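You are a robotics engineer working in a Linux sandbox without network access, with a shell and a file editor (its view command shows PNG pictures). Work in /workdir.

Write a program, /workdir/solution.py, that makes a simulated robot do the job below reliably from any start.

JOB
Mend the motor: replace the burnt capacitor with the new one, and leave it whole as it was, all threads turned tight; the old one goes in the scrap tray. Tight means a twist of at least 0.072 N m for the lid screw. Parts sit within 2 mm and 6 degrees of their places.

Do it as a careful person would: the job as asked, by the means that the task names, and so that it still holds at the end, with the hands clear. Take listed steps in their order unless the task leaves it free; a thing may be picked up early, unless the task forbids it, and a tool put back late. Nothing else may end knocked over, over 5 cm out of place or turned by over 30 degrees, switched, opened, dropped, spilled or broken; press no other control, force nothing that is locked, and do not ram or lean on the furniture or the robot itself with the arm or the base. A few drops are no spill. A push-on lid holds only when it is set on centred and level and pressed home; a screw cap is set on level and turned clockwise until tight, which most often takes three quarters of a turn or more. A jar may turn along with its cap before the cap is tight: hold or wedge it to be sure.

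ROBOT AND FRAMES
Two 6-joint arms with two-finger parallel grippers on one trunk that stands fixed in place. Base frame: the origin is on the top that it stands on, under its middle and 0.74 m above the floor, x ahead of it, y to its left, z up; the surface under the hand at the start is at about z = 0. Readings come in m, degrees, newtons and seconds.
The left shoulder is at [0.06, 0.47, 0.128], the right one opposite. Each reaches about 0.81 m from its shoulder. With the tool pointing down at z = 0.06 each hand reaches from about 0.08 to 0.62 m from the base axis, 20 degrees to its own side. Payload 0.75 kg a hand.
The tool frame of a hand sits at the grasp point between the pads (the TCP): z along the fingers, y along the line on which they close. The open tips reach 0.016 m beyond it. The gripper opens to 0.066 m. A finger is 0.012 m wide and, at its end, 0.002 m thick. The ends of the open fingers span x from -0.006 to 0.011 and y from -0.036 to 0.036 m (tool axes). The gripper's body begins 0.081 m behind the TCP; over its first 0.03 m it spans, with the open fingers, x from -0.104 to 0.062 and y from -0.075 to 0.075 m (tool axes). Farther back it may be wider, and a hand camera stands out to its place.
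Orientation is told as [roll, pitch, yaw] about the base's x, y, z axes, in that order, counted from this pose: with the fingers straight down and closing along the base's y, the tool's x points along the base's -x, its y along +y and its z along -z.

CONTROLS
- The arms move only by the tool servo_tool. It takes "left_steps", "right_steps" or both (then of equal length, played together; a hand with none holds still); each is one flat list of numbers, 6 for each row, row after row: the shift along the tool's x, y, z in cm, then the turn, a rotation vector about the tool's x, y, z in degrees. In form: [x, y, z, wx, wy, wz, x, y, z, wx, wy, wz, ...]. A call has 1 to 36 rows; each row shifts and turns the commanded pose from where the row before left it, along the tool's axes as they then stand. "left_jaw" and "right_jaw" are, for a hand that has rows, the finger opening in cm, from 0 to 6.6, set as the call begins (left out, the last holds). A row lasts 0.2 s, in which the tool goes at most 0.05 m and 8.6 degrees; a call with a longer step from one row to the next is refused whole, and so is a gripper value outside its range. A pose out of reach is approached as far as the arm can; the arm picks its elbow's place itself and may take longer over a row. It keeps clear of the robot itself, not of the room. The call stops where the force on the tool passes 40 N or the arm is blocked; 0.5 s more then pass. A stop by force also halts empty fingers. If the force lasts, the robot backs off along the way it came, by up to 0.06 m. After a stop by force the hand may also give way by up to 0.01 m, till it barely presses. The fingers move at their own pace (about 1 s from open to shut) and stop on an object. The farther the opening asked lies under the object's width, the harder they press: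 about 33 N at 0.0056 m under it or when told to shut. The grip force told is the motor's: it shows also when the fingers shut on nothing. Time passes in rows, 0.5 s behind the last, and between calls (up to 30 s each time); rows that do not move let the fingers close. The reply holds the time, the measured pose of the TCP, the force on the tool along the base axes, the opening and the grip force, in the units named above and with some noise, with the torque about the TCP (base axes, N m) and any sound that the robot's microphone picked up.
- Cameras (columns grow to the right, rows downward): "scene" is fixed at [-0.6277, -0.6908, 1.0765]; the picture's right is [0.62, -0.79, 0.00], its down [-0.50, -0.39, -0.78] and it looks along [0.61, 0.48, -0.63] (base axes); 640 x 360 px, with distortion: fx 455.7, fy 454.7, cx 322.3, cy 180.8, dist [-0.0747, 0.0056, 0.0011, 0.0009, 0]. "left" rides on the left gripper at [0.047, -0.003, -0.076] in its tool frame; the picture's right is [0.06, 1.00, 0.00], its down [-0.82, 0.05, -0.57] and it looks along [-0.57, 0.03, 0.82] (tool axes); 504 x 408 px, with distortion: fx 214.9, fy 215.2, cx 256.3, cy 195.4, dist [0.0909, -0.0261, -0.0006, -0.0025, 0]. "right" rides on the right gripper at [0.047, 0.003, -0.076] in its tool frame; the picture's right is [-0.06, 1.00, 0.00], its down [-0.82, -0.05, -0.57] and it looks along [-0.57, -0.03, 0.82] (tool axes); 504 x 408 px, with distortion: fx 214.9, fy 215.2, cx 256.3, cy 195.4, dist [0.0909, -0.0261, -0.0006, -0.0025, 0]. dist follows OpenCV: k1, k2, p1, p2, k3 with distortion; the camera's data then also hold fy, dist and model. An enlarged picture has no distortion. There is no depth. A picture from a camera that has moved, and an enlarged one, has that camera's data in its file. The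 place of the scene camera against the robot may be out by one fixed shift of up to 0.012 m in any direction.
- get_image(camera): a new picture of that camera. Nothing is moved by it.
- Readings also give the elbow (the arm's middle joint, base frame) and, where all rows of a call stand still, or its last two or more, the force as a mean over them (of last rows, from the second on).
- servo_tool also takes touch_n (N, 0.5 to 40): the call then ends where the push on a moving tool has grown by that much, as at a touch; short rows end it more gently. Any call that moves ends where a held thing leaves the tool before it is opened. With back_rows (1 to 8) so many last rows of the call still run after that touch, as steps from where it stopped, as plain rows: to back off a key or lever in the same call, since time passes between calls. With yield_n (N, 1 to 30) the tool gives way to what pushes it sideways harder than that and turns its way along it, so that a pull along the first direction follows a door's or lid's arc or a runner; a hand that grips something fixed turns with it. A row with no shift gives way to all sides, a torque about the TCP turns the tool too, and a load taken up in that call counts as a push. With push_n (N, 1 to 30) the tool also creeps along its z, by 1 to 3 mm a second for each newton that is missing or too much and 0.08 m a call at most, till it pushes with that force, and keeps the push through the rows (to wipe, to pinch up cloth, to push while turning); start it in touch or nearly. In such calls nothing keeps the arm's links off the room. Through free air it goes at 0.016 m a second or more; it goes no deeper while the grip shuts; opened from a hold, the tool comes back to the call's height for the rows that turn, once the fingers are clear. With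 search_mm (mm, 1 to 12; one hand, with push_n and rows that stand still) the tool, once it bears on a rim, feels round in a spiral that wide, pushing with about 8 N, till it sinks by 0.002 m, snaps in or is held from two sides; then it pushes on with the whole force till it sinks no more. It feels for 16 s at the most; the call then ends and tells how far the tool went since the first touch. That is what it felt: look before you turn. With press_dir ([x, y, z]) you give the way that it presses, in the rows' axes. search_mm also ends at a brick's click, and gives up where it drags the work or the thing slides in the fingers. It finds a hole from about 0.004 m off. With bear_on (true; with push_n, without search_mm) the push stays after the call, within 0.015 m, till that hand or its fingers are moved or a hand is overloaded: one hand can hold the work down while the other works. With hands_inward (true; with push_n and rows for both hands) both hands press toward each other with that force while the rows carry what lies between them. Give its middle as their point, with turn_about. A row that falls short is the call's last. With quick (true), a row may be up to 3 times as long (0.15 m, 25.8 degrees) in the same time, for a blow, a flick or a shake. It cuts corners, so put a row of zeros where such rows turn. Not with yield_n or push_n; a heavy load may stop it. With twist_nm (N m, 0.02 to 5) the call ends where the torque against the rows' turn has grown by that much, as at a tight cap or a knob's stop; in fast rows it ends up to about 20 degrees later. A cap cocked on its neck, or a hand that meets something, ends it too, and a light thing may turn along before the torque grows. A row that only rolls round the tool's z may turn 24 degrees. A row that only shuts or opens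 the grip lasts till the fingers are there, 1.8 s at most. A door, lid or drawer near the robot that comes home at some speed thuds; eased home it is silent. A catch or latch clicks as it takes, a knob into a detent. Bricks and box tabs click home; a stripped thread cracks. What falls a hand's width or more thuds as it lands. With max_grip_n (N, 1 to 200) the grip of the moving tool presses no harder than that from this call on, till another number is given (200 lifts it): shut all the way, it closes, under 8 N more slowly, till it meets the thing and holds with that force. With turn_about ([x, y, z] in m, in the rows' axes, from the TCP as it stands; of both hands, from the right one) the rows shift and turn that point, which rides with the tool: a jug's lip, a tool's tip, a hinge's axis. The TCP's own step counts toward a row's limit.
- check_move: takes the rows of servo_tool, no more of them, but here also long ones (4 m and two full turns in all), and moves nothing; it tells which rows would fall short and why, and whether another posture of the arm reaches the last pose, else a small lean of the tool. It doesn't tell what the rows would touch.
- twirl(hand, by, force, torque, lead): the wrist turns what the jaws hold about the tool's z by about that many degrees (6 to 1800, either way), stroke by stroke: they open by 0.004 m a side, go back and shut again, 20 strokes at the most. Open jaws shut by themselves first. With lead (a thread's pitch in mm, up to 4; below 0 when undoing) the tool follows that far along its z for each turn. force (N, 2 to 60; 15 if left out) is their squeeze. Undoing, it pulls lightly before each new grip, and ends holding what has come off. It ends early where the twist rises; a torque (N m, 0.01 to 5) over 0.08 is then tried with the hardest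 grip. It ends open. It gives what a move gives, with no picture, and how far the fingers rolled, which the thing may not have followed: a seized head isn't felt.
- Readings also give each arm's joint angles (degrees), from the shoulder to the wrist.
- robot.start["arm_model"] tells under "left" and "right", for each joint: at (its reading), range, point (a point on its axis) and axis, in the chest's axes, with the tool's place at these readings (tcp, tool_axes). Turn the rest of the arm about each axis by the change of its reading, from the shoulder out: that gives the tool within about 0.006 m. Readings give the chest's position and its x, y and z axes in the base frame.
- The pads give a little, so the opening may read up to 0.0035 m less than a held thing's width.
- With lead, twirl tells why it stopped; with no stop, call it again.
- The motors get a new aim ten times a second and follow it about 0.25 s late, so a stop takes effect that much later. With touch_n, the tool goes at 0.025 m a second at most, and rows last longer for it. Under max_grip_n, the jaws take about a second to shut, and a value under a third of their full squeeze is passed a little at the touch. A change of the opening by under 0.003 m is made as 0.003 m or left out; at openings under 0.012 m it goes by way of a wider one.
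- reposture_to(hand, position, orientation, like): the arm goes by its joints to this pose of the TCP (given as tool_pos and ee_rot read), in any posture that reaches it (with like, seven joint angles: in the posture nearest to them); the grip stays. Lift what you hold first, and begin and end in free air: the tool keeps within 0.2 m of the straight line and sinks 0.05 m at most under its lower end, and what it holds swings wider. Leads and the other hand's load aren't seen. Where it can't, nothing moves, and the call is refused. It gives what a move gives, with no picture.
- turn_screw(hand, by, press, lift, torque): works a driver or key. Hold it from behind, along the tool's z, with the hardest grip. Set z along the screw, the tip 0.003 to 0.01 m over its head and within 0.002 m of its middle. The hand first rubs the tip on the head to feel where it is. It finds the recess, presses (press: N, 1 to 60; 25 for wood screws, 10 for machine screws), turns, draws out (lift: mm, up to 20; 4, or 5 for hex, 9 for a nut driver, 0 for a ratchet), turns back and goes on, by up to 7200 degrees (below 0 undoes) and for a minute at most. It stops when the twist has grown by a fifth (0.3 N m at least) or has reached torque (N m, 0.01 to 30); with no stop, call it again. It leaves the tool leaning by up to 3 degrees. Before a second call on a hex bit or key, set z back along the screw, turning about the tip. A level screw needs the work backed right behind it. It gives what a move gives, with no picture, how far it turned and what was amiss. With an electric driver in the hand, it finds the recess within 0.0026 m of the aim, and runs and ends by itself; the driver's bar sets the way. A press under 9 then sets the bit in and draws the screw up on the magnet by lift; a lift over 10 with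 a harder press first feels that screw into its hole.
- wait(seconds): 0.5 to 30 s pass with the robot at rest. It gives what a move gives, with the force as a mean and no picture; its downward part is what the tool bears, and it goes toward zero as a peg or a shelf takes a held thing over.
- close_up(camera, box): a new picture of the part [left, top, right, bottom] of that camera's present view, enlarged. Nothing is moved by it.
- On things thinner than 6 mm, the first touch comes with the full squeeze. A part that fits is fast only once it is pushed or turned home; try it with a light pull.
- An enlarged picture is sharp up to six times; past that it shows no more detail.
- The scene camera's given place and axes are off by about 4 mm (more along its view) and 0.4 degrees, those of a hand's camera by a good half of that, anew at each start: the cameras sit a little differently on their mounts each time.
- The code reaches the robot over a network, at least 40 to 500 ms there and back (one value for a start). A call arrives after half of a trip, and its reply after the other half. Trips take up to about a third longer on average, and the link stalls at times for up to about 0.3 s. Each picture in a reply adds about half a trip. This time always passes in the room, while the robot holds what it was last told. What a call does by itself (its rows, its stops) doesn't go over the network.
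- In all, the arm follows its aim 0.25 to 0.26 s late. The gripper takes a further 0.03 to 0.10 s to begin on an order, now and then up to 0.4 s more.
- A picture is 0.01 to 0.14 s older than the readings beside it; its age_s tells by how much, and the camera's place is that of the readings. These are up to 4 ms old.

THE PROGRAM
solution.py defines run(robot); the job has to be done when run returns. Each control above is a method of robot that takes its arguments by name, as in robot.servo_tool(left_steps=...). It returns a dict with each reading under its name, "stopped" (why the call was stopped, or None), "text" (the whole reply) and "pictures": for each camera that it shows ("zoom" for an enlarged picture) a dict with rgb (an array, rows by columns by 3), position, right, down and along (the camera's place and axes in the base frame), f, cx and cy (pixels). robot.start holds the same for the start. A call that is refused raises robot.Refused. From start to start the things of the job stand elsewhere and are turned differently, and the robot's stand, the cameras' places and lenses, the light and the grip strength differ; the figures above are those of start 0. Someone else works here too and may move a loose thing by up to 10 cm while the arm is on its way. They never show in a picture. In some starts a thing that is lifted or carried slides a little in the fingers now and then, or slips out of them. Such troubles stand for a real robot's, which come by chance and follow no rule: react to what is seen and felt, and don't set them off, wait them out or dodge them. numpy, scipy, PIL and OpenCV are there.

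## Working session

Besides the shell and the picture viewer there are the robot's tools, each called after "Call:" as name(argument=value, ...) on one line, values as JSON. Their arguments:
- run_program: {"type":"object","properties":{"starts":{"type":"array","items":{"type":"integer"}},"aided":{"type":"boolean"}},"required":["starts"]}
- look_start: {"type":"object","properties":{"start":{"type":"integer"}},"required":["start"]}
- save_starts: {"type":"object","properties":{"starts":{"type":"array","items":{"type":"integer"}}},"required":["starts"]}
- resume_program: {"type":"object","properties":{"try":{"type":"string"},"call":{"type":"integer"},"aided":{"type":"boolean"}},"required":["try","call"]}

Start 0 reads:
t: 0.0
left_tool_pos: [0.2747, 0.2241, 0.3133]
left_ee_rot: [0.4, 0.3, -0.1]
left_force: [-0.2, -0.5, 0.0]
left_ft_torque: [0.02, -0.02, 0.02]
left_gripper_width: 0.0659
left_grasp_force: 0.2
left_joint angles: [48.9, -3.8, 0.0, 77.9, 0.0, 106.4, 48.8]
left_elbow: [0.0861, 0.4401, 0.431]
right_tool_pos: [0.3004, -0.4701, 0.3258]
right_ee_rot: [-0.1, 0.5, 0.2]
right_force: [0.3, -1.2, 0.0]
right_ft_torque: [0.01, -0.01, 0.0]
right_gripper_width: 0.0659
right_grasp_force: 0.1
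right_joint angles: [0.1, -19.2, 0.0, 90.8, -0.1, 109.0, -0.2]
right_elbow: [0.0181, -0.47, 0.4311]
chest position: [0.0001, -0.0001, 0.128]
chest axes: [[1.0, 0.0, 0.0], [0.0, 1.0, 0.0], [0.0, 0.0, 1.0]]
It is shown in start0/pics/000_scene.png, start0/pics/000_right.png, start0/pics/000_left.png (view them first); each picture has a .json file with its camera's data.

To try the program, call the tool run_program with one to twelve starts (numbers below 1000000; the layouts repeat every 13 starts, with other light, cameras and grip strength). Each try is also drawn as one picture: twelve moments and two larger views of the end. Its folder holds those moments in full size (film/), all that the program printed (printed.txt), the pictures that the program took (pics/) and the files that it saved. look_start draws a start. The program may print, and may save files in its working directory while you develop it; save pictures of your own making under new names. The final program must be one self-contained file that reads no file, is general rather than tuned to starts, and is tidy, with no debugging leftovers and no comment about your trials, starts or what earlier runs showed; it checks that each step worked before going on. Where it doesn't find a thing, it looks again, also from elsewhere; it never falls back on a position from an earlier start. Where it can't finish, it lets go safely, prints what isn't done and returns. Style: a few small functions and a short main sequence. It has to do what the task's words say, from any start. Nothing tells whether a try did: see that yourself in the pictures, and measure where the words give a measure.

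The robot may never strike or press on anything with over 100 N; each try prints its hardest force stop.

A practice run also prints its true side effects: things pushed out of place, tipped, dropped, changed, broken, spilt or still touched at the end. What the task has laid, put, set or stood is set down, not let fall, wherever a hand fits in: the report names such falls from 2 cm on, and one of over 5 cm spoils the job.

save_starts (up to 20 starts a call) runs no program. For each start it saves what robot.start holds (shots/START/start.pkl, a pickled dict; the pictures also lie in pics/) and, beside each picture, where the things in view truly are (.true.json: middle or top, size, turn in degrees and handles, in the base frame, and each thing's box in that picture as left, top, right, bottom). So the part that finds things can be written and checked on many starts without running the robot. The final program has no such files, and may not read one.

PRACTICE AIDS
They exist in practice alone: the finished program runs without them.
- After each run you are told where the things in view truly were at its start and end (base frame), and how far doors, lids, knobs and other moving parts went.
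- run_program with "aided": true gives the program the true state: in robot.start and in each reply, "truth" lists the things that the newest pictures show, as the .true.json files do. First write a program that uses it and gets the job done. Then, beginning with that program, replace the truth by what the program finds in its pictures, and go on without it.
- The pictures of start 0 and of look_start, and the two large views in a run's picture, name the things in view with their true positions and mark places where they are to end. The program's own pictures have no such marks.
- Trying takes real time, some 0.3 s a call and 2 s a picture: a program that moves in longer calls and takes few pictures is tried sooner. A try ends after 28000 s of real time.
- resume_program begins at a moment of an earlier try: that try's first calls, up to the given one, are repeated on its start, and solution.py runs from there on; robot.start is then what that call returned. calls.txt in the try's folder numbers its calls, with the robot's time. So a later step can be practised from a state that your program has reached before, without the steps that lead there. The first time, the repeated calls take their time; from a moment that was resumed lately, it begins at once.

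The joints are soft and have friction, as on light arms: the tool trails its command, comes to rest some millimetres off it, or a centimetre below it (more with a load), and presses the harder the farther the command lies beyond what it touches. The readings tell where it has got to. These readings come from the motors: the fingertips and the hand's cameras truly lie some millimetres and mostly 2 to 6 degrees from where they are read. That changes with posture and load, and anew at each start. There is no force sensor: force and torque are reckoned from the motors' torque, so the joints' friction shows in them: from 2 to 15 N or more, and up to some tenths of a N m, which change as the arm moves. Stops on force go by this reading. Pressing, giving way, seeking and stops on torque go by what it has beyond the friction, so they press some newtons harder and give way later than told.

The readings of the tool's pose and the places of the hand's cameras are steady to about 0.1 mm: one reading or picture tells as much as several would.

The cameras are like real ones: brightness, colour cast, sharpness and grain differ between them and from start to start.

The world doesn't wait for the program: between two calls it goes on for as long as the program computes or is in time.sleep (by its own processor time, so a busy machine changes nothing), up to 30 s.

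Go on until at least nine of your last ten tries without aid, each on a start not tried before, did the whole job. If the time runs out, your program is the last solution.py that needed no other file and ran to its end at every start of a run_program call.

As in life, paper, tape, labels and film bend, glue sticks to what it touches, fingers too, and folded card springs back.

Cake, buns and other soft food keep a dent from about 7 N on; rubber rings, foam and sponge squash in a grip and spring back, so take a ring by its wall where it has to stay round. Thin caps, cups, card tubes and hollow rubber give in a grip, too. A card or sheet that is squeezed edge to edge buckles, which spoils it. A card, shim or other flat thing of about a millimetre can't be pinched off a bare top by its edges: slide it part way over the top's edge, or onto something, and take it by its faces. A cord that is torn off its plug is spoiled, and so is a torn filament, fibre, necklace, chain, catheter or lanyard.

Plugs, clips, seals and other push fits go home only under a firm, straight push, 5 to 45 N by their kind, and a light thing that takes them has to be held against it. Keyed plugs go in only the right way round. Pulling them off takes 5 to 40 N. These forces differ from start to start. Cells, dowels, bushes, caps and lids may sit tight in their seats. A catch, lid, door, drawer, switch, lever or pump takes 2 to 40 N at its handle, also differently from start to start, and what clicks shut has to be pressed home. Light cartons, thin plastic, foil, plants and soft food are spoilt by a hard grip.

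```bash
cd /workdir; ls -laR . | head -50; for f in start0/pics/*.json; do echo $f; cat $f; echo; done; nproc; free -g; python3 -c "import cv2,scipy,numpy;print(cv2.__version__,scipy.__version__,numpy.__version__)"
```

```text
.:
total 16
drwxr-xr-x  4 agent agent 4096 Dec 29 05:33 .
drwxr-xr-x 22 root  root  4096 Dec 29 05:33 ..
drwxr-xr-x  2 agent agent 4096 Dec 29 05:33 pics
drwxr-xr-x  3 agent agent 4096 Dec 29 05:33 start0

./pics:
total 8
drwxr-xr-x 2 agent agent 4096 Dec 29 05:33 .
drwxr-xr-x 4 agent agent 4096 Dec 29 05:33 ..

./start0:
total 12
drwxr-xr-x 3 agent agent 4096 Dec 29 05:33 .
drwxr-xr-x 4 agent agent 4096 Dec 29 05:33 ..
drwxr-xr-x 2 agent agent 4096 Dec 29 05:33 pics

./start0/pics:
total 892
drwxr-xr-x 2 agent agent   4096 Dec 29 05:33 .
drwxr-xr-x 3 agent agent   4096 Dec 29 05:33 ..
-rw-r--r-- 1 agent agent    278 Jan  1  1970 000_left.json
-rw-r--r-- 1 agent agent 280228 Jan  1  1970 000_left.png
-rw-r--r-- 1 agent agent    281 Jan  1  1970 000_right.json
-rw-r--r-- 1 agent agent 215901 Jan  1  1970 000_right.png
-rw-r--r-- 1 agent agent    278 Jan  1  1970 000_scene.json
-rw-r--r-- 1 agent agent 389782 Jan  1  1970 000_scene.png
start0/pics/000_left.json
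{"position": [0.2274, 0.2207, 0.3898], "right": [-0.0586, 0.9983, 0.0051], "down": [0.8199, 0.0452, 0.5708], "along": [0.5696, 0.0376, -0.8211], "f": 214.9, "cx": 256.3, "cy": 195.4, "fy": 215.2, "dist": [0.0909, -0.0261, -0.0006, -0.0025, 0], "model": "radial", "age_s": 0.046}
start0/pics/000_right.json
{"position": [0.2551, -0.4676, 0.4018], "right": [0.0567, 0.9984, -0.0055], "down": [0.8223, -0.0437, 0.5674], "along": [0.5663, -0.0367, -0.8234], "f": 214.9, "cx": 256.3, "cy": 195.4, "fy": 215.2, "dist": [0.0909, -0.0261, -0.0006, -0.0025, 0], "model": "radial", "age_s": 0.048}
start0/pics/000_scene.json
{"position": [-0.6277, -0.6908, 1.0765], "right": [0.6187, -0.7856, 0.0], "down": [-0.4959, -0.3906, -0.7756], "along": [0.6093, 0.4799, -0.6312], "f": 455.7, "cx": 322.3, "cy": 180.8, "fy": 454.7, "dist": [-0.0747, 0.0056, 0.0011, 0.0009, 0], "model": "radial", "age_s": 0.054}
2
               total        used        free      shared  buff/cache   available
Mem:               3           0           3           0           0           3
Swap:              0           0           0
4.12.0 1.16.1 2.3.5
```

View /workdir/start0/pics/000_scene.png

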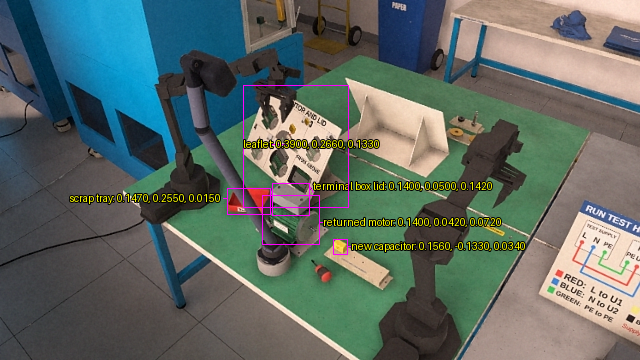

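View /workdir/start0/pics/000_right.png

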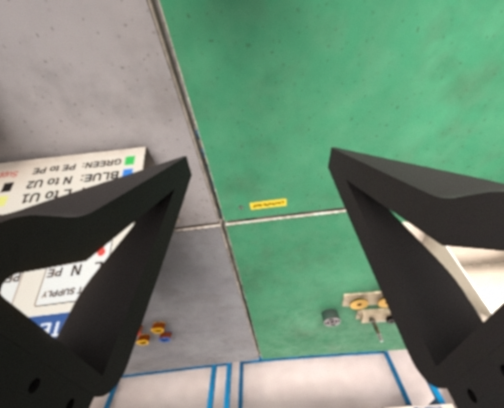

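View /workdir/start0/pics/000_left.png

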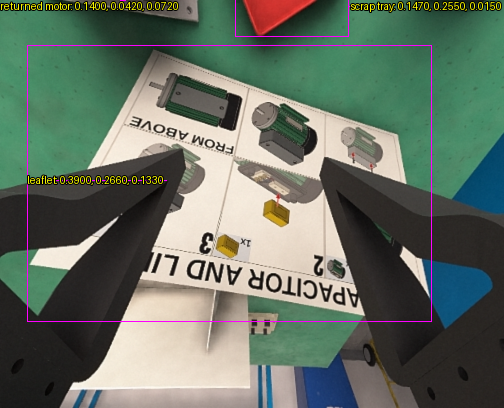

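Call:
save_starts(starts=[0,1,2,3,4,5,6,7,8,9,10,11,12])

```text
shots/0: start.pkl, pics/000_scene.true.json, pics/000_right.true.json, pics/000_left.true.json
shots/1: start.pkl, pics/000_scene.true.json, pics/000_right.true.json, pics/000_left.true.json
shots/2: start.pkl, pics/000_scene.true.json, pics/000_right.true.json, pics/000_left.true.json
shots/3: start.pkl, pics/000_scene.true.json, pics/000_right.true.json, pics/000_left.true.json
shots/4: start.pkl, pics/000_scene.true.json, pics/000_right.true.json, pics/000_left.true.json
shots/5: start.pkl, pics/000_scene.true.json, pics/000_right.true.json, pics/000_left.true.json
shots/6: start.pkl, pics/000_scene.true.json, pics/000_right.true.json, pics/000_left.true.json
shots/7: start.pkl, pics/000_scene.true.json, pics/000_right.true.json, pics/000_left.true.json
shots/8: start.pkl, pics/000_scene.true.json, pics/000_right.true.json, pics/000_left.true.json
shots/9: start.pkl, pics/000_scene.true.json, pics/000_right.true.json, pics/000_left.true.json
shots/10: start.pkl, pics/000_scene.true.json, pics/000_right.true.json, pics/000_left.true.json
shots/11: start.pkl, pics/000_scene.true.json, pics/000_right.true.json, pics/000_left.true.json
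shots/12: start.pkl, pics/000_scene.true.json, pics/000_right.true.json, pics/000_left.true.json
```

Call:
look_start(start=1)

```text
t: 0.0
left_tool_pos: [0.3041, 0.3457, 0.3139]
left_ee_rot: [0.3, 0.4, 0.0]
left_force: [0.4, -0.4, -0.2]
left_ft_torque: [-0.02, -0.02, 0.0]
left_gripper_width: 0.0661
left_grasp_force: 0.0
left_joint angles: [27.1, -13.7, 0.0, 88.3, -0.1, 106.0, 26.9]
left_elbow: [0.048, 0.4761, 0.4339]
right_tool_pos: [0.3002, -0.4699, 0.3259]
right_ee_rot: [0.0, 0.5, -0.1]
right_force: [0.3, 0.3, 0.2]
right_ft_torque: [0.03, -0.01, 0.0]
right_gripper_width: 0.0661
right_grasp_force: 0.1
right_joint angles: [0.1, -19.3, 0.0, 90.8, 0.0, 108.9, 0.1]
right_elbow: [0.0169, -0.4699, 0.431]
chest position: [-0.0, -0.0001, 0.1281]
chest axes: [[1.0, 0.0, 0.0], [0.0, 1.0, 0.0], [0.0, 0.0, 1.0]]
pictures: runs/002_start1/pics/000_scene.png, runs/002_start1/pics/000_right.png, runs/002_start1/pics/000_left.png
```

```bash
cd /workdir; ls shots/0 shots/0/pics; cat shots/0/pics/*.true.json; echo; python3 -c "
import pickle
d=pickle.load(open('shots/0/start.pkl','rb'))
for k,v in d.items():
    if k=='pictures':
        for c,p in v.items(): print(c,{a:(b if a!='rgb' else b.shape) for a,b in p.items()})
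    else: print(k,repr(v))
"
for i in $(seq 0 12); do echo $i; python3 -c "
import json
d=json.load(open('shots/$i/pics/000_scene.true.json'))
print(json.dumps(d))
"; done
```

```text
shots/0:
pics
start.pkl

shots/0/pics:
000_left.json
000_left.png
000_left.true.json
000_right.json
000_right.png
000_right.true.json
000_scene.json
000_scene.png
000_scene.true.json
{"time_s": 0.0, "things": [{"name": "terminal box lid", "centre": [0.14, 0.05, 0.142], "size": [0.112, 0.056, 0.04], "yaw": -90.0, "tilt": 0, "foot_top_z": [0.122, 0.162]}, {"name": "new capacitor", "centre": [0.156, -0.133, 0.034], "size": [0.038, 0.02, 0.033], "yaw": -90.0, "tilt": 0, "foot_top_z": [0.017, 0.05]}, {"name": "leaflet", "centre": [0.39, 0.266, 0.133], "size": [0.42, 0.193, 0.265], "yaw": -102.0, "tilt": 0, "foot_top_z": [0.0, 0.265], "box": [27, 45, 431, 321]}, {"name": "returned motor", "centre": [0.14, 0.042, 0.072], "size": [0.186, 0.11, 0.128], "yaw": -90.0, "tilt": 0, "foot_top_z": [0.008, 0.136], "box": [71, -24, 180, -5]}, {"name": "scrap tray", "centre": [0.147, 0.255, 0.015], "size": [0.13, 0.1, 0.03], "yaw": -58.0, "tilt": 0, "foot_top_z": [0.0, 0.03], "box": [235, -21, 348, 36]}]}{"time_s": 0.0, "things": [{"name": "terminal box lid", "centre": [0.14, 0.05, 0.142], "size": [0.112, 0.056, 0.04], "yaw": -90.0, "tilt": 0, "foot_top_z": [0.122, 0.162]}, {"name": "new capacitor", "centre": [0.156, -0.133, 0.034], "size": [0.038, 0.02, 0.033], "yaw": -90.0, "tilt": 0, "foot_top_z": [0.017, 0.05]}, {"name": "leaflet", "centre": [0.39, 0.266, 0.133], "size": [0.42, 0.193, 0.265], "yaw": -102.0, "tilt": 0, "foot_top_z": [0.0, 0.265]}, {"name": "returned motor", "centre": [0.14, 0.042, 0.072], "size": [0.186, 0.11, 0.128], "yaw": -90.0, "tilt": 0, "foot_top_z": [0.008, 0.136]}, {"name": "scrap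 tray", "centre": [0.147, 0.255, 0.015], "size": [0.13, 0.1, 0.03], "yaw": -58.0, "tilt": 0, "foot_top_z": [0.0, 0.03]}]}{"time_s": 0.0, "things": [{"name": "terminal box lid", "centre": [0.14, 0.05, 0.142], "size": [0.112, 0.056, 0.04], "yaw": -90.0, "tilt": 0, "foot_top_z": [0.122, 0.162], "box": [272, 183, 309, 215]}, {"name": "new capacitor", "centre": [0.156, -0.133, 0.034], "size": [0.038, 0.02, 0.033], "yaw": -90.0, "tilt": 0, "foot_top_z": [0.017, 0.05], "box": [333, 239, 347, 254]}, {"name": "leaflet", "centre": [0.39, 0.266, 0.133], "size": [0.42, 0.193, 0.265], "yaw": -102.0, "tilt": 0, "foot_top_z": [0.0, 0.265], "box": [243, 85, 348, 207]}, {"name": "returned motor", "centre": [0.14, 0.042, 0.072], "size": [0.186, 0.11, 0.128], "yaw": -90.0, "tilt": 0, "foot_top_z": [0.008, 0.136], "box": [262, 195, 319, 244]}, {"name": "scrap tray", "centre": [0.147, 0.255, 0.015], "size": [0.13, 0.1, 0.03], "yaw": -58.0, "tilt": 0, "foot_top_z": [0.0, 0.03], "box": [227, 188, 270, 214]}]}
stopped None
text 't: 0.0\nleft_tool_pos: [0.2747, 0.2241, 0.3133]\nleft_ee_rot: [0.4, 0.3, -0.1]\nleft_force: [-0.2, -0.5, 0.0]\nleft_ft_torque: [0.02, -0.02, 0.02]\nleft_gripper_width: 0.0659\nleft_grasp_force: 0.2\nleft_joint angles: [48.9, -3.8, 0.0, 77.9, 0.0, 106.4, 48.8]\nleft_elbow: [0.0861, 0.4401, 0.431]\nright_tool_pos: [0.3004, -0.4701, 0.3258]\nright_ee_rot: [-0.1, 0.5, 0.2]\nright_force: [0.3, -1.2, 0.0]\nright_ft_torque: [0.01, -0.01, 0.0]\nright_gripper_width: 0.0659\nright_grasp_force: 0.1\nright_joint angles: [0.1, -19.2, 0.0, 90.8, -0.1, 109.0, -0.2]\nright_elbow: [0.0181, -0.47, 0.4311]\nchest position: [0.0001, -0.0001, 0.128]\nchest axes: [[1.0, 0.0, 0.0], [0.0, 1.0, 0.0], [0.0, 0.0, 1.0]]'
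t 0.0
left_tool_pos [0.2747, 0.2241, 0.3133]
left_ee_rot [0.4, 0.3, -0.1]
left_force [-0.2, -0.5, 0.0]
left_ft_torque [0.02, -0.02, 0.02]
left_gripper_width 0.0659
left_grasp_force 0.2
left_joint angles [48.9, -3.8, 0.0, 77.9, 0.0, 106.4, 48.8]
left_elbow [0.0861, 0.4401, 0.431]
right_tool_pos [0.3004, -0.4701, 0.3258]
right_ee_rot [-0.1, 0.5, 0.2]
right_force [0.3, -1.2, 0.0]
right_ft_torque [0.01, -0.01, 0.0]
right_gripper_width 0.0659
right_grasp_force 0.1
right_joint angles [0.1, -19.2, 0.0, 90.8, -0.1, 109.0, -0.2]
right_elbow [0.0181, -0.47, 0.4311]
chest position [0.0001, -0.0001, 0.128]
chest axes [[1.0, 0.0, 0.0], [0.0, 1.0, 0.0], [0.0, 0.0, 1.0]]
scene {'position': array([-0.6277, -0.6908,  1.0765]), 'right': array([ 0.6187, -0.7856,  0.    ]), 'down': array([-0.4959, -0.3906, -0.7756]), 'along': array([ 0.6093,  0.4799, -0.6312]), 'f': 455.7, 'cx': 322.3, 'cy': 180.8, 'fy': 454.7, 'dist': array([-0.0747,  0.0056,  0.0011,  0.0009,  0.    ]), 'model': 'radial', 'age_s': 0.054, 'rgb': (360, 640, 3)}
right {'position': array([ 0.2551, -0.4676,  0.4018]), 'right': array([ 0.0567,  0.9984, -0.0055]), 'down': array([ 0.8223, -0.0437,  0.5674]), 'along': array([ 0.5663, -0.0367, -0.8234]), 'f': 214.9, 'cx': 256.3, 'cy': 195.4, 'fy': 215.2, 'dist': array([ 0.0909, -0.0261, -0.0006, -0.0025,  0.    ]), 'model': 'radial', 'age_s': 0.048, 'rgb': (408, 504, 3)}
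left {'position': array([0.2274, 0.2207, 0.3898]), 'right': array([-0.0586,  0.9983,  0.0051]), 'down': array([0.8199, 0.0452, 0.5708]), 'along': array([ 0.5696,  0.0376, -0.8211]), 'f': 214.9, 'cx': 256.3, 'cy': 195.4, 'fy': 215.2, 'dist': array([ 0.0909, -0.0261, -0.0006, -0.0025,  0.    ]), 'model': 'radial', 'age_s': 0.046, 'rgb': (408, 504, 3)}
arm_model {'left': {'at': [48.88, -3.77, 0.01, 77.93, 0.0, 106.38, 48.77], 'range': [[-175.0, 175.0], [-104.0, 70.0], [0.0, 0.0], [2.0, 178.0], [-175.0, 175.0], [-105.0, 126.0], [-175.0, 175.0]], 'point': [[0.06, 0.47, -0.048], [0.06, 0.47, 0.0], [0.06, 0.47, 0.0], [0.0861, 0.4401, 0.3033], [0.2126, 0.2951, 0.3579], [0.2759, 0.2226, 0.3852], [0.2753, 0.2234, 0.2804]], 'axis': [[0.0, 0.0, -1.0], [0.7534, 0.6576, 0.0], [0.0, 0.0, 0.0], [0.7534, 0.6576, 0.0], [-0.6326, 0.7248, -0.2729], [0.7534, 0.6576, 0.0001], [0.0062, -0.0072, 1.0]], 'slides': [False, False, False, False, False, False, False], 'tcp': [0.2747, 0.2241, 0.1854], 'tool_axes': [[-1.0, 0.0012, 0.0054], [0.0012, 1.0, 0.0072], [-0.0054, 0.0072, -1.0]]}, 'right': {'at': [0.07, -19.17, 0.0, 90.8, -0.13, 108.96, -0.22], 'range': [[-175.0, 175.0], [-104.0, 70.0], [0.0, 0.0], [2.0, 178.0], [-175.0, 175.0], [-105.0, 126.0], [-175.0, 175.0]], 'point': [[0.06, -0.47, -0.048], [0.06, -0.47, 0.0], [0.06, -0.47, 0.0], [0.0177, -0.47, 0.303], [0.2075, -0.4698, 0.366], [0.3024, -0.4697, 0.3975], [0.3014, -0.47, 0.2928]], 'axis': [[0.0, 0.0, 1.0], [-0.0011, 1.0, 0.0], [0.0, 0.0, 0.0], [-0.0011, 1.0, 0.0], [0.949, 0.0011, 0.3152], [-0.0004, 1.0, -0.0022], [-0.0103, -0.0022, -0.9999]], 'slides': [False, False, False, False, False, False, False], 'tcp': [0.3005, -0.4702, 0.1978], 'tool_axes': [[-0.9999, -0.0035, 0.0095], [-0.0035, 1.0, -0.0021], [-0.0095, -0.0022, -1.0]]}}
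0
{"time_s": 0.0, "things": [{"name": "terminal box lid", "centre": [0.14, 0.05, 0.142], "size": [0.112, 0.056, 0.04], "yaw": -90.0, "tilt": 0, "foot_top_z": [0.122, 0.162], "box": [272, 183, 309, 215]}, {"name": "new capacitor", "centre": [0.156, -0.133, 0.034], "size": [0.038, 0.02, 0.033], "yaw": -90.0, "tilt": 0, "foot_top_z": [0.017, 0.05], "box": [333, 239, 347, 254]}, {"name": "leaflet", "centre": [0.39, 0.266, 0.133], "size": [0.42, 0.193, 0.265], "yaw": -102.0, "tilt": 0, "foot_top_z": [0.0, 0.265], "box": [243, 85, 348, 207]}, {"name": "returned motor", "centre": [0.14, 0.042, 0.072], "size": [0.186, 0.11, 0.128], "yaw": -90.0, "tilt": 0, "foot_top_z": [0.008, 0.136], "box": [262, 195, 319, 244]}, {"name": "scrap tray", "centre": [0.147, 0.255, 0.015], "size": [0.13, 0.1, 0.03], "yaw": -58.0, "tilt": 0, "foot_top_z": [0.0, 0.03], "box": [227, 188, 270, 214]}]}
1
{"time_s": 0.0, "things": [{"name": "terminal box lid", "centre": [0.14, 0.1, 0.142], "size": [0.112, 0.056, 0.04], "yaw": -90.0, "tilt": 0, "foot_top_z": [0.122, 0.162], "box": [299, 174, 342, 219]}, {"name": "new capacitor", "centre": [0.156, -0.083, 0.034], "size": [0.038, 0.02, 0.033], "yaw": -90.0, "tilt": 0, "foot_top_z": [0.017, 0.05], "box": [361, 259, 377, 278]}, {"name": "scrap", "top": [0.2, 0.377, 0.004], "size": [0.116, 0.086], "yaw": -113.0}, {"name": "leaflet", "centre": [0.405, 0.369, 0.133], "size": [0.42, 0.193, 0.265], "yaw": -90.0, "tilt": 0, "foot_top_z": [0.0, 0.265], "box": [284, 50, 407, 195]}, {"name": "scrap tray", "centre": [0.2, 0.377, 0.015], "size": [0.13, 0.1, 0.03], "yaw": -113.0, "tilt": 0, "foot_top_z": [0.0, 0.03], "box": [268, 147, 306, 184]}, {"name": "returned motor", "centre": [0.14, 0.092, 0.072], "size": [0.186, 0.11, 0.128], "yaw": -90.0, "tilt": 0, "foot_top_z":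 [0.008, 0.136], "box": [287, 188, 353, 251]}]}
2
{"time_s": 0.0, "things": [{"name": "terminal box lid", "centre": [0.14, 0.1, 0.142], "size": [0.112, 0.056, 0.04], "yaw": -90.0, "tilt": 0, "foot_top_z": [0.122, 0.162], "box": [348, 174, 394, 212]}, {"name": "new capacitor", "centre": [0.156, -0.083, 0.034], "size": [0.038, 0.02, 0.033], "yaw": -90.0, "tilt": 0, "foot_top_z": [0.017, 0.05], "box": [398, 199, 406, 211]}, {"name": "scrap", "top": [0.09, 0.293, 0.004], "size": [0.116, 0.086], "yaw": -81.0}, {"name": "leaflet", "centre": [0.378, 0.391, 0.133], "size": [0.42, 0.193, 0.265], "yaw": -103.0, "tilt": 0, "foot_top_z": [0.0, 0.265], "box": [68, 129, 293, 336]}, {"name": "scrap tray", "centre": [0.09, 0.293, 0.015], "size": [0.13, 0.1, 0.03], "yaw": -81.0, "tilt": 0, "foot_top_z": [0.0, 0.03], "box": [320, 261, 376, 320]}]}
3
{"time_s": 0.0, "things": [{"name": "terminal box lid", "centre": [0.14, 0.1, 0.142], "size": [0.112, 0.056, 0.04], "yaw": -90.0, "tilt": 0, "foot_top_z": [0.122, 0.162], "box": [210, 171, 266, 208]}, {"name": "new capacitor", "centre": [0.156, -0.083, 0.034], "size": [0.038, 0.02, 0.033], "yaw": -90.0, "tilt": 0, "foot_top_z": [0.017, 0.05], "box": [309, 208, 326, 221]}, {"name": "scrap", "top": [0.273, 0.29, 0.004], "size": [0.116, 0.086], "yaw": -59.0}, {"name": "leaflet", "centre": [0.469, 0.287, 0.133], "size": [0.42, 0.193, 0.265], "yaw": -89.0, "tilt": 0, "foot_top_z": [0.0, 0.265], "box": [133, 3, 298, 134]}, {"name": "scrap tray", "centre": [0.273, 0.29, 0.015], "size": [0.13, 0.1, 0.03], "yaw": -59.0, "tilt": 0, "foot_top_z": [0.0, 0.03], "box": [167, 125, 222, 172]}, {"name": "returned motor", "centre": [0.14, 0.092, 0.072], "size": [0.186, 0.11, 0.128], "yaw": -90.0, "tilt": 0, "foot_top_z": [0.008, 0.136], "box": [204, 174, 284, 231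]}]}
4
{"time_s": 0.0, "things": [{"name": "terminal box lid", "centre": [0.14, 0.05, 0.142], "size": [0.112, 0.056, 0.04], "yaw": -90.0, "tilt": 0, "foot_top_z": [0.122, 0.162], "box": [229, 175, 285, 211]}, {"name": "new capacitor", "centre": [0.156, -0.133, 0.034], "size": [0.038, 0.02, 0.033], "yaw": -90.0, "tilt": 0, "foot_top_z": [0.017, 0.05], "box": [329, 207, 346, 219]}, {"name": "scrap", "top": [0.12, 0.258, 0.004], "size": [0.116, 0.086], "yaw": -49.0}, {"name": "leaflet", "centre": [0.429, 0.317, 0.133], "size": [0.42, 0.193, 0.265], "yaw": -76.0, "tilt": 0, "foot_top_z": [0.0, 0.265], "box": [89, 17, 269, 139]}, {"name": "scrap tray", "centre": [0.12, 0.258, 0.015], "size": [0.13, 0.1, 0.03], "yaw": -49.0, "tilt": 0, "foot_top_z": [0.0, 0.03], "box": [150, 177, 214, 218]}, {"name": "returned motor", "centre": [0.14, 0.042, 0.072], "size": [0.186, 0.11, 0.128], "yaw": -90.0, "tilt": 0, "foot_top_z": [0.008, 0.136], "box": [221, 178, 303, 236]}]}
5
{"time_s": 0.0, "things": [{"name": "terminal box lid", "centre": [0.14, 0.1, 0.142], "size": [0.112, 0.056, 0.04], "yaw": -90.0, "tilt": 0, "foot_top_z": [0.122, 0.162], "box": [250, 191, 297, 233]}, {"name": "new capacitor", "centre": [0.156, -0.083, 0.034], "size": [0.038, 0.02, 0.033], "yaw": -90.0, "tilt": 0, "foot_top_z": [0.017, 0.05], "box": [322, 267, 339, 287]}, {"name": "scrap", "top": [0.037, 0.287, 0.004], "size": [0.116, 0.086], "yaw": -117.0}, {"name": "leaflet", "centre": [0.334, 0.425, 0.133], "size": [0.42, 0.193, 0.265], "yaw": -88.0, "tilt": 0, "foot_top_z": [0.0, 0.265], "box": [196, 81, 323, 208]}]}
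6
{"time_s": 0.0, "things": [{"name": "terminal box lid", "centre": [0.14, 0.1, 0.142], "size": [0.112, 0.056, 0.04], "yaw": -90.0, "tilt": 0, "foot_top_z": [0.122, 0.162], "box": [291, 194, 344, 233]}, {"name": "new capacitor", "centre": [0.156, -0.083, 0.034], "size": [0.038, 0.02, 0.033], "yaw": -90.0, "tilt": 0, "foot_top_z": [0.017, 0.05], "box": [376, 196, 393, 210]}, {"name": "scrap", "top": [0.194, 0.303, 0.004], "size": [0.116, 0.086], "yaw": -80.0}, {"name": "leaflet", "centre": [0.417, 0.333, 0.133], "size": [0.42, 0.193, 0.265], "yaw": -94.0, "tilt": 0, "foot_top_z": [0.0, 0.265], "box": [115, 75, 291, 207]}, {"name": "scrap tray", "centre": [0.194, 0.303, 0.015], "size": [0.13, 0.1, 0.03], "yaw": -80.0, "tilt": 0, "foot_top_z": [0.0, 0.03], "box": [206, 203, 267, 259]}]}
7
{"time_s": 0.0, "things": [{"name": "terminal box lid", "centre": [0.14, 0.1, 0.142], "size": [0.112, 0.056, 0.04], "yaw": -90.0, "tilt": 0, "foot_top_z": [0.122, 0.162], "box": [290, 203, 346, 250]}, {"name": "new capacitor", "centre": [0.156, -0.083, 0.034], "size": [0.038, 0.02, 0.033], "yaw": -90.0, "tilt": 0, "foot_top_z": [0.017, 0.05], "box": [371, 208, 388, 224]}, {"name": "scrap", "top": [0.209, 0.351, 0.004], "size": [0.116, 0.086], "yaw": -100.0}, {"name": "leaflet", "centre": [0.436, 0.286, 0.133], "size": [0.42, 0.193, 0.265], "yaw": -82.0, "tilt": 0, "foot_top_z": [0.0, 0.265], "box": [88, 82, 292, 264]}, {"name": "scrap tray", "centre": [0.209, 0.351, 0.015], "size": [0.13, 0.1, 0.03], "yaw": -100.0, "tilt": 0, "foot_top_z": [0.0, 0.03], "box": [180, 246, 242, 301]}, {"name": "returned motor", "centre": [0.14, 0.092, 0.072], "size": [0.186, 0.11, 0.128], "yaw": -90.0, "tilt": 0, "foot_top_z": [0.008, 0.136], "box": [276, 218, 356, 281]}]}
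8
{"time_s": 0.0, "things": [{"name": "terminal box lid", "centre": [0.14, 0.1, 0.142], "size": [0.112, 0.056, 0.04], "yaw": -90.0, "tilt": 0, "foot_top_z": [0.122, 0.162], "box": [335, 184, 382, 229]}, {"name": "new capacitor", "centre": [0.156, -0.083, 0.034], "size": [0.038, 0.02, 0.033], "yaw": -90.0, "tilt": 0, "foot_top_z": [0.017, 0.05], "box": [403, 266, 422, 286]}, {"name": "scrap", "top": [0.176, 0.309, 0.004], "size": [0.116, 0.086], "yaw": -87.0}, {"name": "leaflet", "centre": [0.364, 0.444, 0.133], "size": [0.42, 0.193, 0.265], "yaw": -94.0, "tilt": 0, "foot_top_z": [0.0, 0.265], "box": [282, 56, 400, 194]}, {"name": "scrap tray", "centre": [0.176, 0.309, 0.015], "size": [0.13, 0.1, 0.03], "yaw": -87.0, "tilt": 0, "foot_top_z": [0.0, 0.03], "box": [291, 176, 338, 215]}, {"name": "returned motor", "centre": [0.14, 0.092, 0.072], "size": [0.186, 0.11, 0.128], "yaw": -90.0, "tilt": 0, "foot_top_z": [0.008, 0.136], "box": [322, 198, 391, 263]}]}
9
{"time_s": 0.0, "things": [{"name": "terminal box lid", "centre": [0.14, 0.1, 0.142], "size": [0.112, 0.056, 0.04], "yaw": -90.0, "tilt": 0, "foot_top_z": [0.122, 0.162], "box": [224, 179, 262, 215]}, {"name": "new capacitor", "centre": [0.156, -0.083, 0.034], "size": [0.038, 0.02, 0.033], "yaw": -90.0, "tilt": 0, "foot_top_z": [0.017, 0.05], "box": [285, 236, 298, 251]}, {"name": "scrap", "top": [0.261, 0.341, 0.004], "size": [0.116, 0.086], "yaw": -82.0}, {"name": "leaflet", "centre": [0.461, 0.28, 0.133], "size": [0.42, 0.193, 0.265], "yaw": -84.0, "tilt": 0, "foot_top_z": [0.0, 0.265], "box": [218, 60, 336, 183]}, {"name": "scrap tray", "centre": [0.261, 0.341, 0.015], "size": [0.13, 0.1, 0.03], "yaw": -82.0, "tilt": 0, "foot_top_z": [0.0, 0.03], "box": [204, 145, 248, 181]}, {"name": "returned motor", "centre": [0.14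, 0.092, 0.072], "size": [0.186, 0.11, 0.128], "yaw": -90.0, "tilt": 0, "foot_top_z": [0.008, 0.136], "box": [218, 191, 273, 238]}]}
10
{"time_s": 0.0, "things": [{"name": "terminal box lid", "centre": [0.14, 0.05, 0.142], "size": [0.112, 0.056, 0.04], "yaw": -90.0, "tilt": 0, "foot_top_z": [0.122, 0.162], "box": [240, 183, 287, 225]}, {"name": "new capacitor", "centre": [0.156, -0.133, 0.034], "size": [0.038, 0.02, 0.033], "yaw": -90.0, "tilt": 0, "foot_top_z": [0.017, 0.05], "box": [312, 265, 330, 286]}, {"name": "scrap", "top": [0.141, 0.243, 0.004], "size": [0.116, 0.086], "yaw": -90.0}, {"name": "leaflet", "centre": [0.355, 0.374, 0.133], "size": [0.42, 0.193, 0.265], "yaw": -87.0, "tilt": 0, "foot_top_z": [0.0, 0.265], "box": [203, 73, 332, 209]}, {"name": "scrap tray", "centre": [0.141, 0.243, 0.015], "size": [0.13, 0.1, 0.03], "yaw": -90.0, "tilt": 0, "foot_top_z": [0.0, 0.03], "box": [199, 192, 240, 233]}, {"name": "returned motor", "centre": [0.14, 0.042, 0.072], "size": [0.186, 0.11, 0.128], "yaw": -90.0, "tilt": 0, "foot_top_z": [0.008, 0.136], "box": [229, 200, 301, 266]}]}
11
{"time_s": 0.0, "things": [{"name": "terminal box lid", "centre": [0.14, 0.1, 0.142], "size": [0.112, 0.056, 0.04], "yaw": -90.0, "tilt": 0, "foot_top_z": [0.122, 0.162], "box": [254, 183, 287, 221]}, {"name": "new capacitor", "centre": [0.156, -0.083, 0.034], "size": [0.038, 0.02, 0.033], "yaw": -90.0, "tilt": 0, "foot_top_z": [0.017, 0.05], "box": [303, 249, 315, 265]}, {"name": "scrap", "top": [0.252, 0.365, 0.004], "size": [0.116, 0.086], "yaw": -83.0}, {"name": "scrap tray", "centre": [0.252, 0.365, 0.015], "size": [0.13, 0.1, 0.03], "yaw": -83.0, "tilt": 0, "foot_top_z": [0.0, 0.03], "box": [240, 147, 281, 182]}, {"name": "leaflet", "centre": [0.471, 0.328, 0.133], "size": [0.42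, 0.193, 0.265], "yaw": -88.0, "tilt": 0, "foot_top_z": [0.0, 0.265], "box": [263, 62, 368, 191]}, {"name": "returned motor", "centre": [0.14, 0.092, 0.072], "size": [0.186, 0.11, 0.128], "yaw": -90.0, "tilt": 0, "foot_top_z": [0.008, 0.136], "box": [246, 194, 297, 242]}]}
12
{"time_s": 0.0, "things": [{"name": "terminal box lid", "centre": [0.14, 0.1, 0.142], "size": [0.112, 0.056, 0.04], "yaw": -90.0, "tilt": 0, "foot_top_z": [0.122, 0.162], "box": [338, 187, 378, 228]}, {"name": "new capacitor", "centre": [0.156, -0.083, 0.034], "size": [0.038, 0.02, 0.033], "yaw": -90.0, "tilt": 0, "foot_top_z": [0.017, 0.05], "box": [383, 183, 396, 198]}, {"name": "scrap", "top": [0.069, 0.292, 0.004], "size": [0.116, 0.086], "yaw": -97.0}, {"name": "leaflet", "centre": [0.363, 0.442, 0.133], "size": [0.42, 0.193, 0.265], "yaw": -91.0, "tilt": 0, "foot_top_z": [0.0, 0.265], "box": [113, 176, 297, 332]}, {"name": "scrap tray", "centre": [0.069, 0.292, 0.015], "size": [0.13, 0.1, 0.03], "yaw": -97.0, "tilt": 0, "foot_top_z": [0.0, 0.03], "box": [301, 262, 358, 317]}, {"name": "returned motor", "centre": [0.14, 0.092, 0.072], "size": [0.186, 0.11, 0.128], "yaw": -90.0, "tilt": 0, "foot_top_z": [0.008, 0.136], "box": [325, 202, 385, 253]}]}
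```

View /workdir/runs/002_start1/pics/000_scene.png

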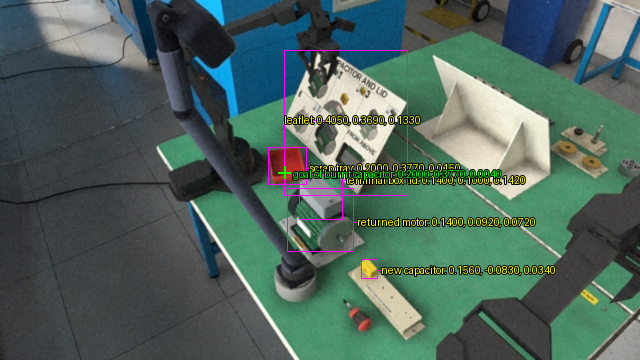

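```bash
cd /workdir; mkdir -p v; python3 -c "
import pickle,cv2,numpy as np
ims=[]
for i in range(13):
    d=pickle.load(open(f'shots/{i}/start.pkl','rb'))
    p=d['pictures']['scene']
    print(i,p['position'],p['f'],d['left_tool_pos'],d['right_tool_pos'],d['arm_model']['left']['point'][1],d['arm_model']['right']['point'][1],d['chest position'])
    im=p['rgb'][:,:,::-1].copy(); cv2.putText(im,str(i),(10,30),0,1,(0,255,255),2); ims.append(im)
cv2.imwrite('v/a.png',np.vstack([np.hstack(ims[i:i+2]) for i in (0,2,4)]))
cv2.imwrite('v/b.png',np.vstack([np.hstack(ims[i:i+2]) for i in (6,8,10)]))
cv2.imwrite('v/c.png',cv2.resize(ims[12],None,fx=2,fy=2,interpolation=cv2.INTER_CUBIC))
"
```

```text
0 [-0.6277 -0.6908  1.0765] 455.7 [0.2747, 0.2241, 0.3133] [0.3004, -0.4701, 0.3258] [0.06, 0.47, 0.0] [0.06, -0.47, 0.0] [0.0001, -0.0001, 0.128]
1 [-0.2922 -0.5489  0.9416] 455.7 [0.3041, 0.3457, 0.3139] [0.3002, -0.4699, 0.3259] [0.06, 0.47, 0.0] [0.06, -0.47, 0.0] [-0.0, -0.0001, 0.1281]
2 [-0.3114  0.925   0.5264] 455.7 [0.3515, 0.48, 0.3138] [0.3005, -0.4701, 0.3263] [0.06, 0.47, 0.0] [0.06, -0.47, 0.0] [0.0002, 0.0, 0.1281]
3 [-0.1946 -0.1804  1.1261] 455.7 [0.3233, 0.3356, 0.3142] [0.3006, -0.4697, 0.3262] [0.06, 0.47, 0.0] [0.06, -0.47, 0.0] [0.0001, -0.0001, 0.128]
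4 [-0.2047 -0.1473  1.1043] 455.7 [0.2683, 0.3221, 0.3663] [0.3009, -0.4699, 0.3263] [0.06, 0.47, 0.0] [0.06, -0.47, 0.0] [-0.0, 0.0001, 0.1281]
5 [-0.4155 -0.6134  0.8251] 455.7 [0.3414, 0.4683, 0.3139] [0.3002, -0.47, 0.326] [0.06, 0.47, 0.0] [0.06, -0.47, 0.0] [-0.0002, -0.0001, 0.1279]
6 [-0.2027  0.1715  1.1467] 455.7 [0.2843, 0.4374, 0.36] [0.3001, -0.4698, 0.3263] [0.06, 0.47, 0.0] [0.06, -0.47, 0.0] [-0.0001, -0.0, 0.1281]
7 [-0.3238  0.3303  0.9762] 441.6 [0.3022, 0.3442, 0.3143] [0.3004, -0.4698, 0.326] [0.06, 0.47, 0.0] [0.06, -0.47, 0.0] [-0.0002, 0.0, 0.1279]
8 [-0.4339 -0.5005  0.8966] 455.7 [0.2861, 0.3646, 0.314] [0.3007, -0.4692, 0.3266] [0.06, 0.47, 0.0] [0.06, -0.47, 0.0] [0.0, -0.0001, 0.1282]
9 [-0.3405 -0.6283  1.2809] 455.7 [0.2502, 0.336, 0.3598] [0.3005, -0.4697, 0.3262] [0.06, 0.47, 0.0] [0.06, -0.47, 0.0] [-0.0001, 0.0, 0.1282]
10 [-0.3314 -0.7009  0.7278] 455.7 [0.2993, 0.2925, 0.3389] [0.3004, -0.4702, 0.3262] [0.06, 0.47, 0.0] [0.06, -0.47, 0.0] [-0.0001, -0.0, 0.1283]
11 [-0.265  -0.7098  1.2836] 455.7 [0.2722, 0.4038, 0.3142] [0.3004, -0.4697, 0.326] [0.06, 0.47, 0.0] [0.06, -0.47, 0.0] [0.0001, -0.0002, 0.1282]
12 [-0.2413  0.6146  1.0362] 386.4 [0.2641, 0.3804, 0.3453] [0.3005, -0.4699, 0.3413] [0.06, 0.47, 0.0] [0.06, -0.47, 0.0] [-0.0001, 0.0002, 0.1281]
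```

View /workdir/v/a.png

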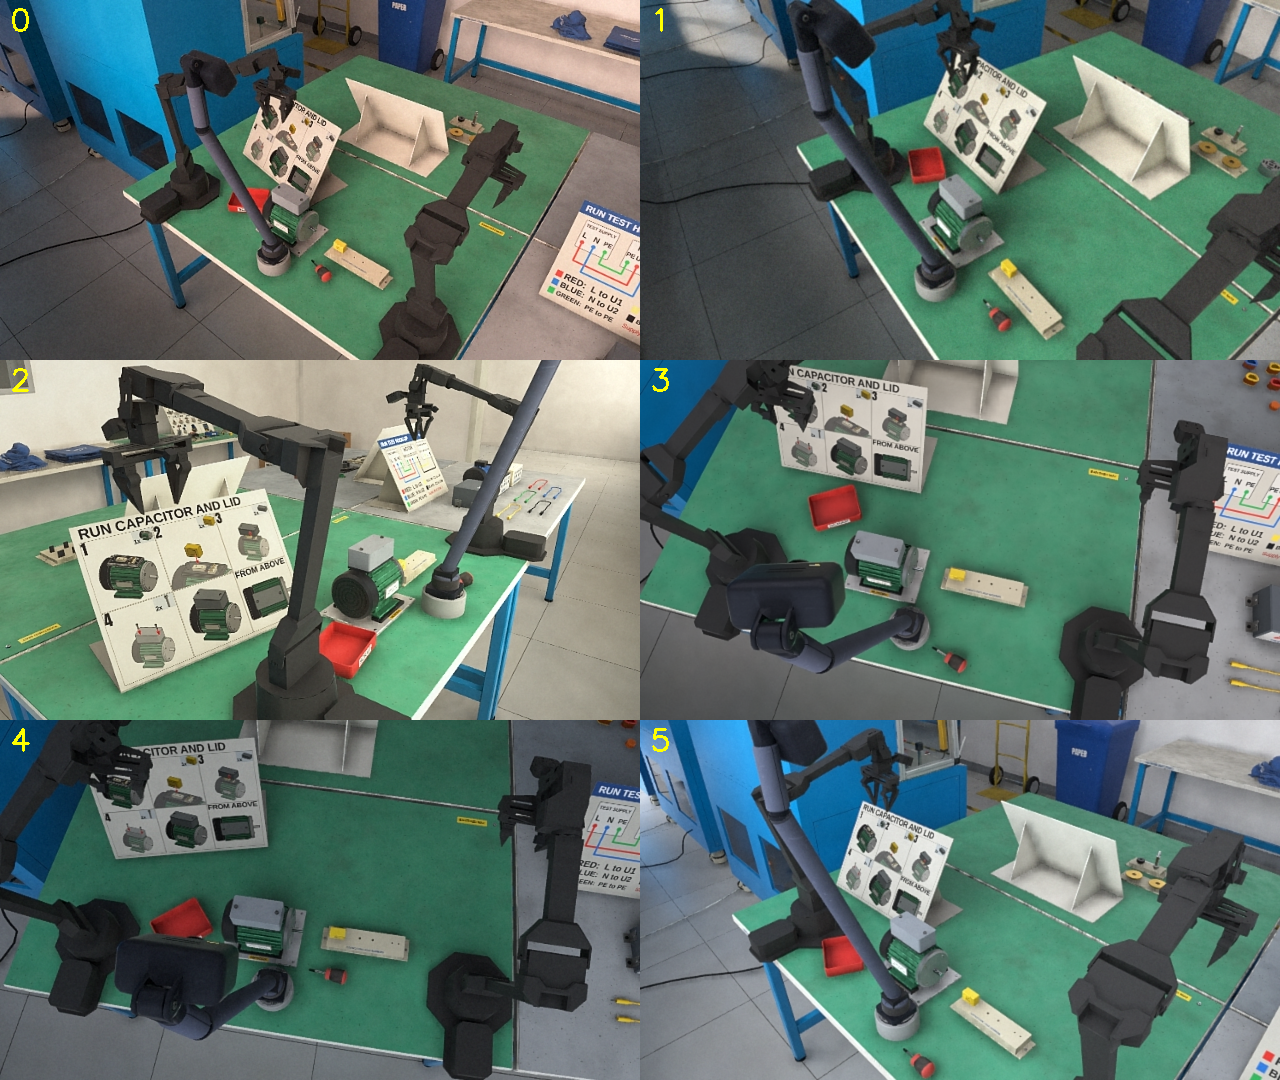

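View /workdir/v/b.png

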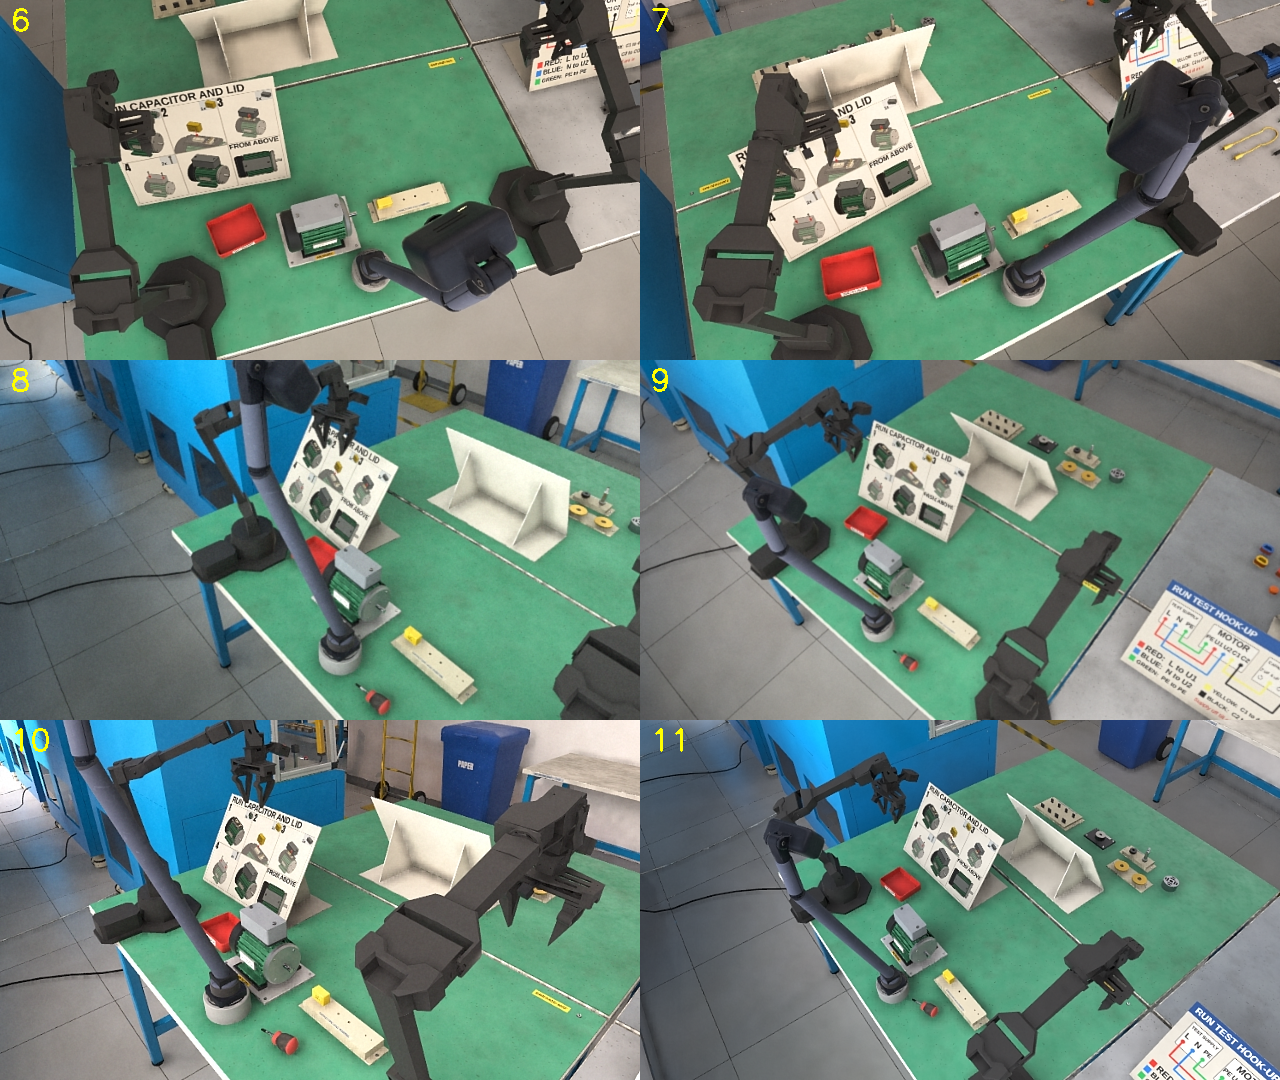

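```bash
cd /workdir; cat > solution.py <<'E'
import numpy as np
def proj(p,X):
    d=np.array(X)-p['position']; z=d@p['along']
    return np.array([p['cx']+p['f']*(d@p['right'])/z,p['cy']+p['f']*(d@p['down'])/z])
def run(robot):
    s=robot.start
    print(s.get('truth'))
    p=s['pictures']['scene']
    for X,h in (([0.14,0.1,0.13],36),([0.156,-0.09,0.03],24),([0.156,-0.15,0.02],60),([0.03,-0.12,0.01],60),([0.4,0.35,0.14],90),([0.2,0.3,0.01],50)):
        u=proj(p,X)
        try:
            r=robot.close_up(camera='scene',box=[int(u[0]-h*1.5),int(u[1]-h),int(u[0]+h*1.5),int(u[1]+h)])
            print(r['text']); z=r['pictures']['zoom']; print({k:(v if k!='rgb' else v.shape) for k,v in z.items()})
        except robot.Refused as e: print('ref',e)
E
```

```text
(no output)
```

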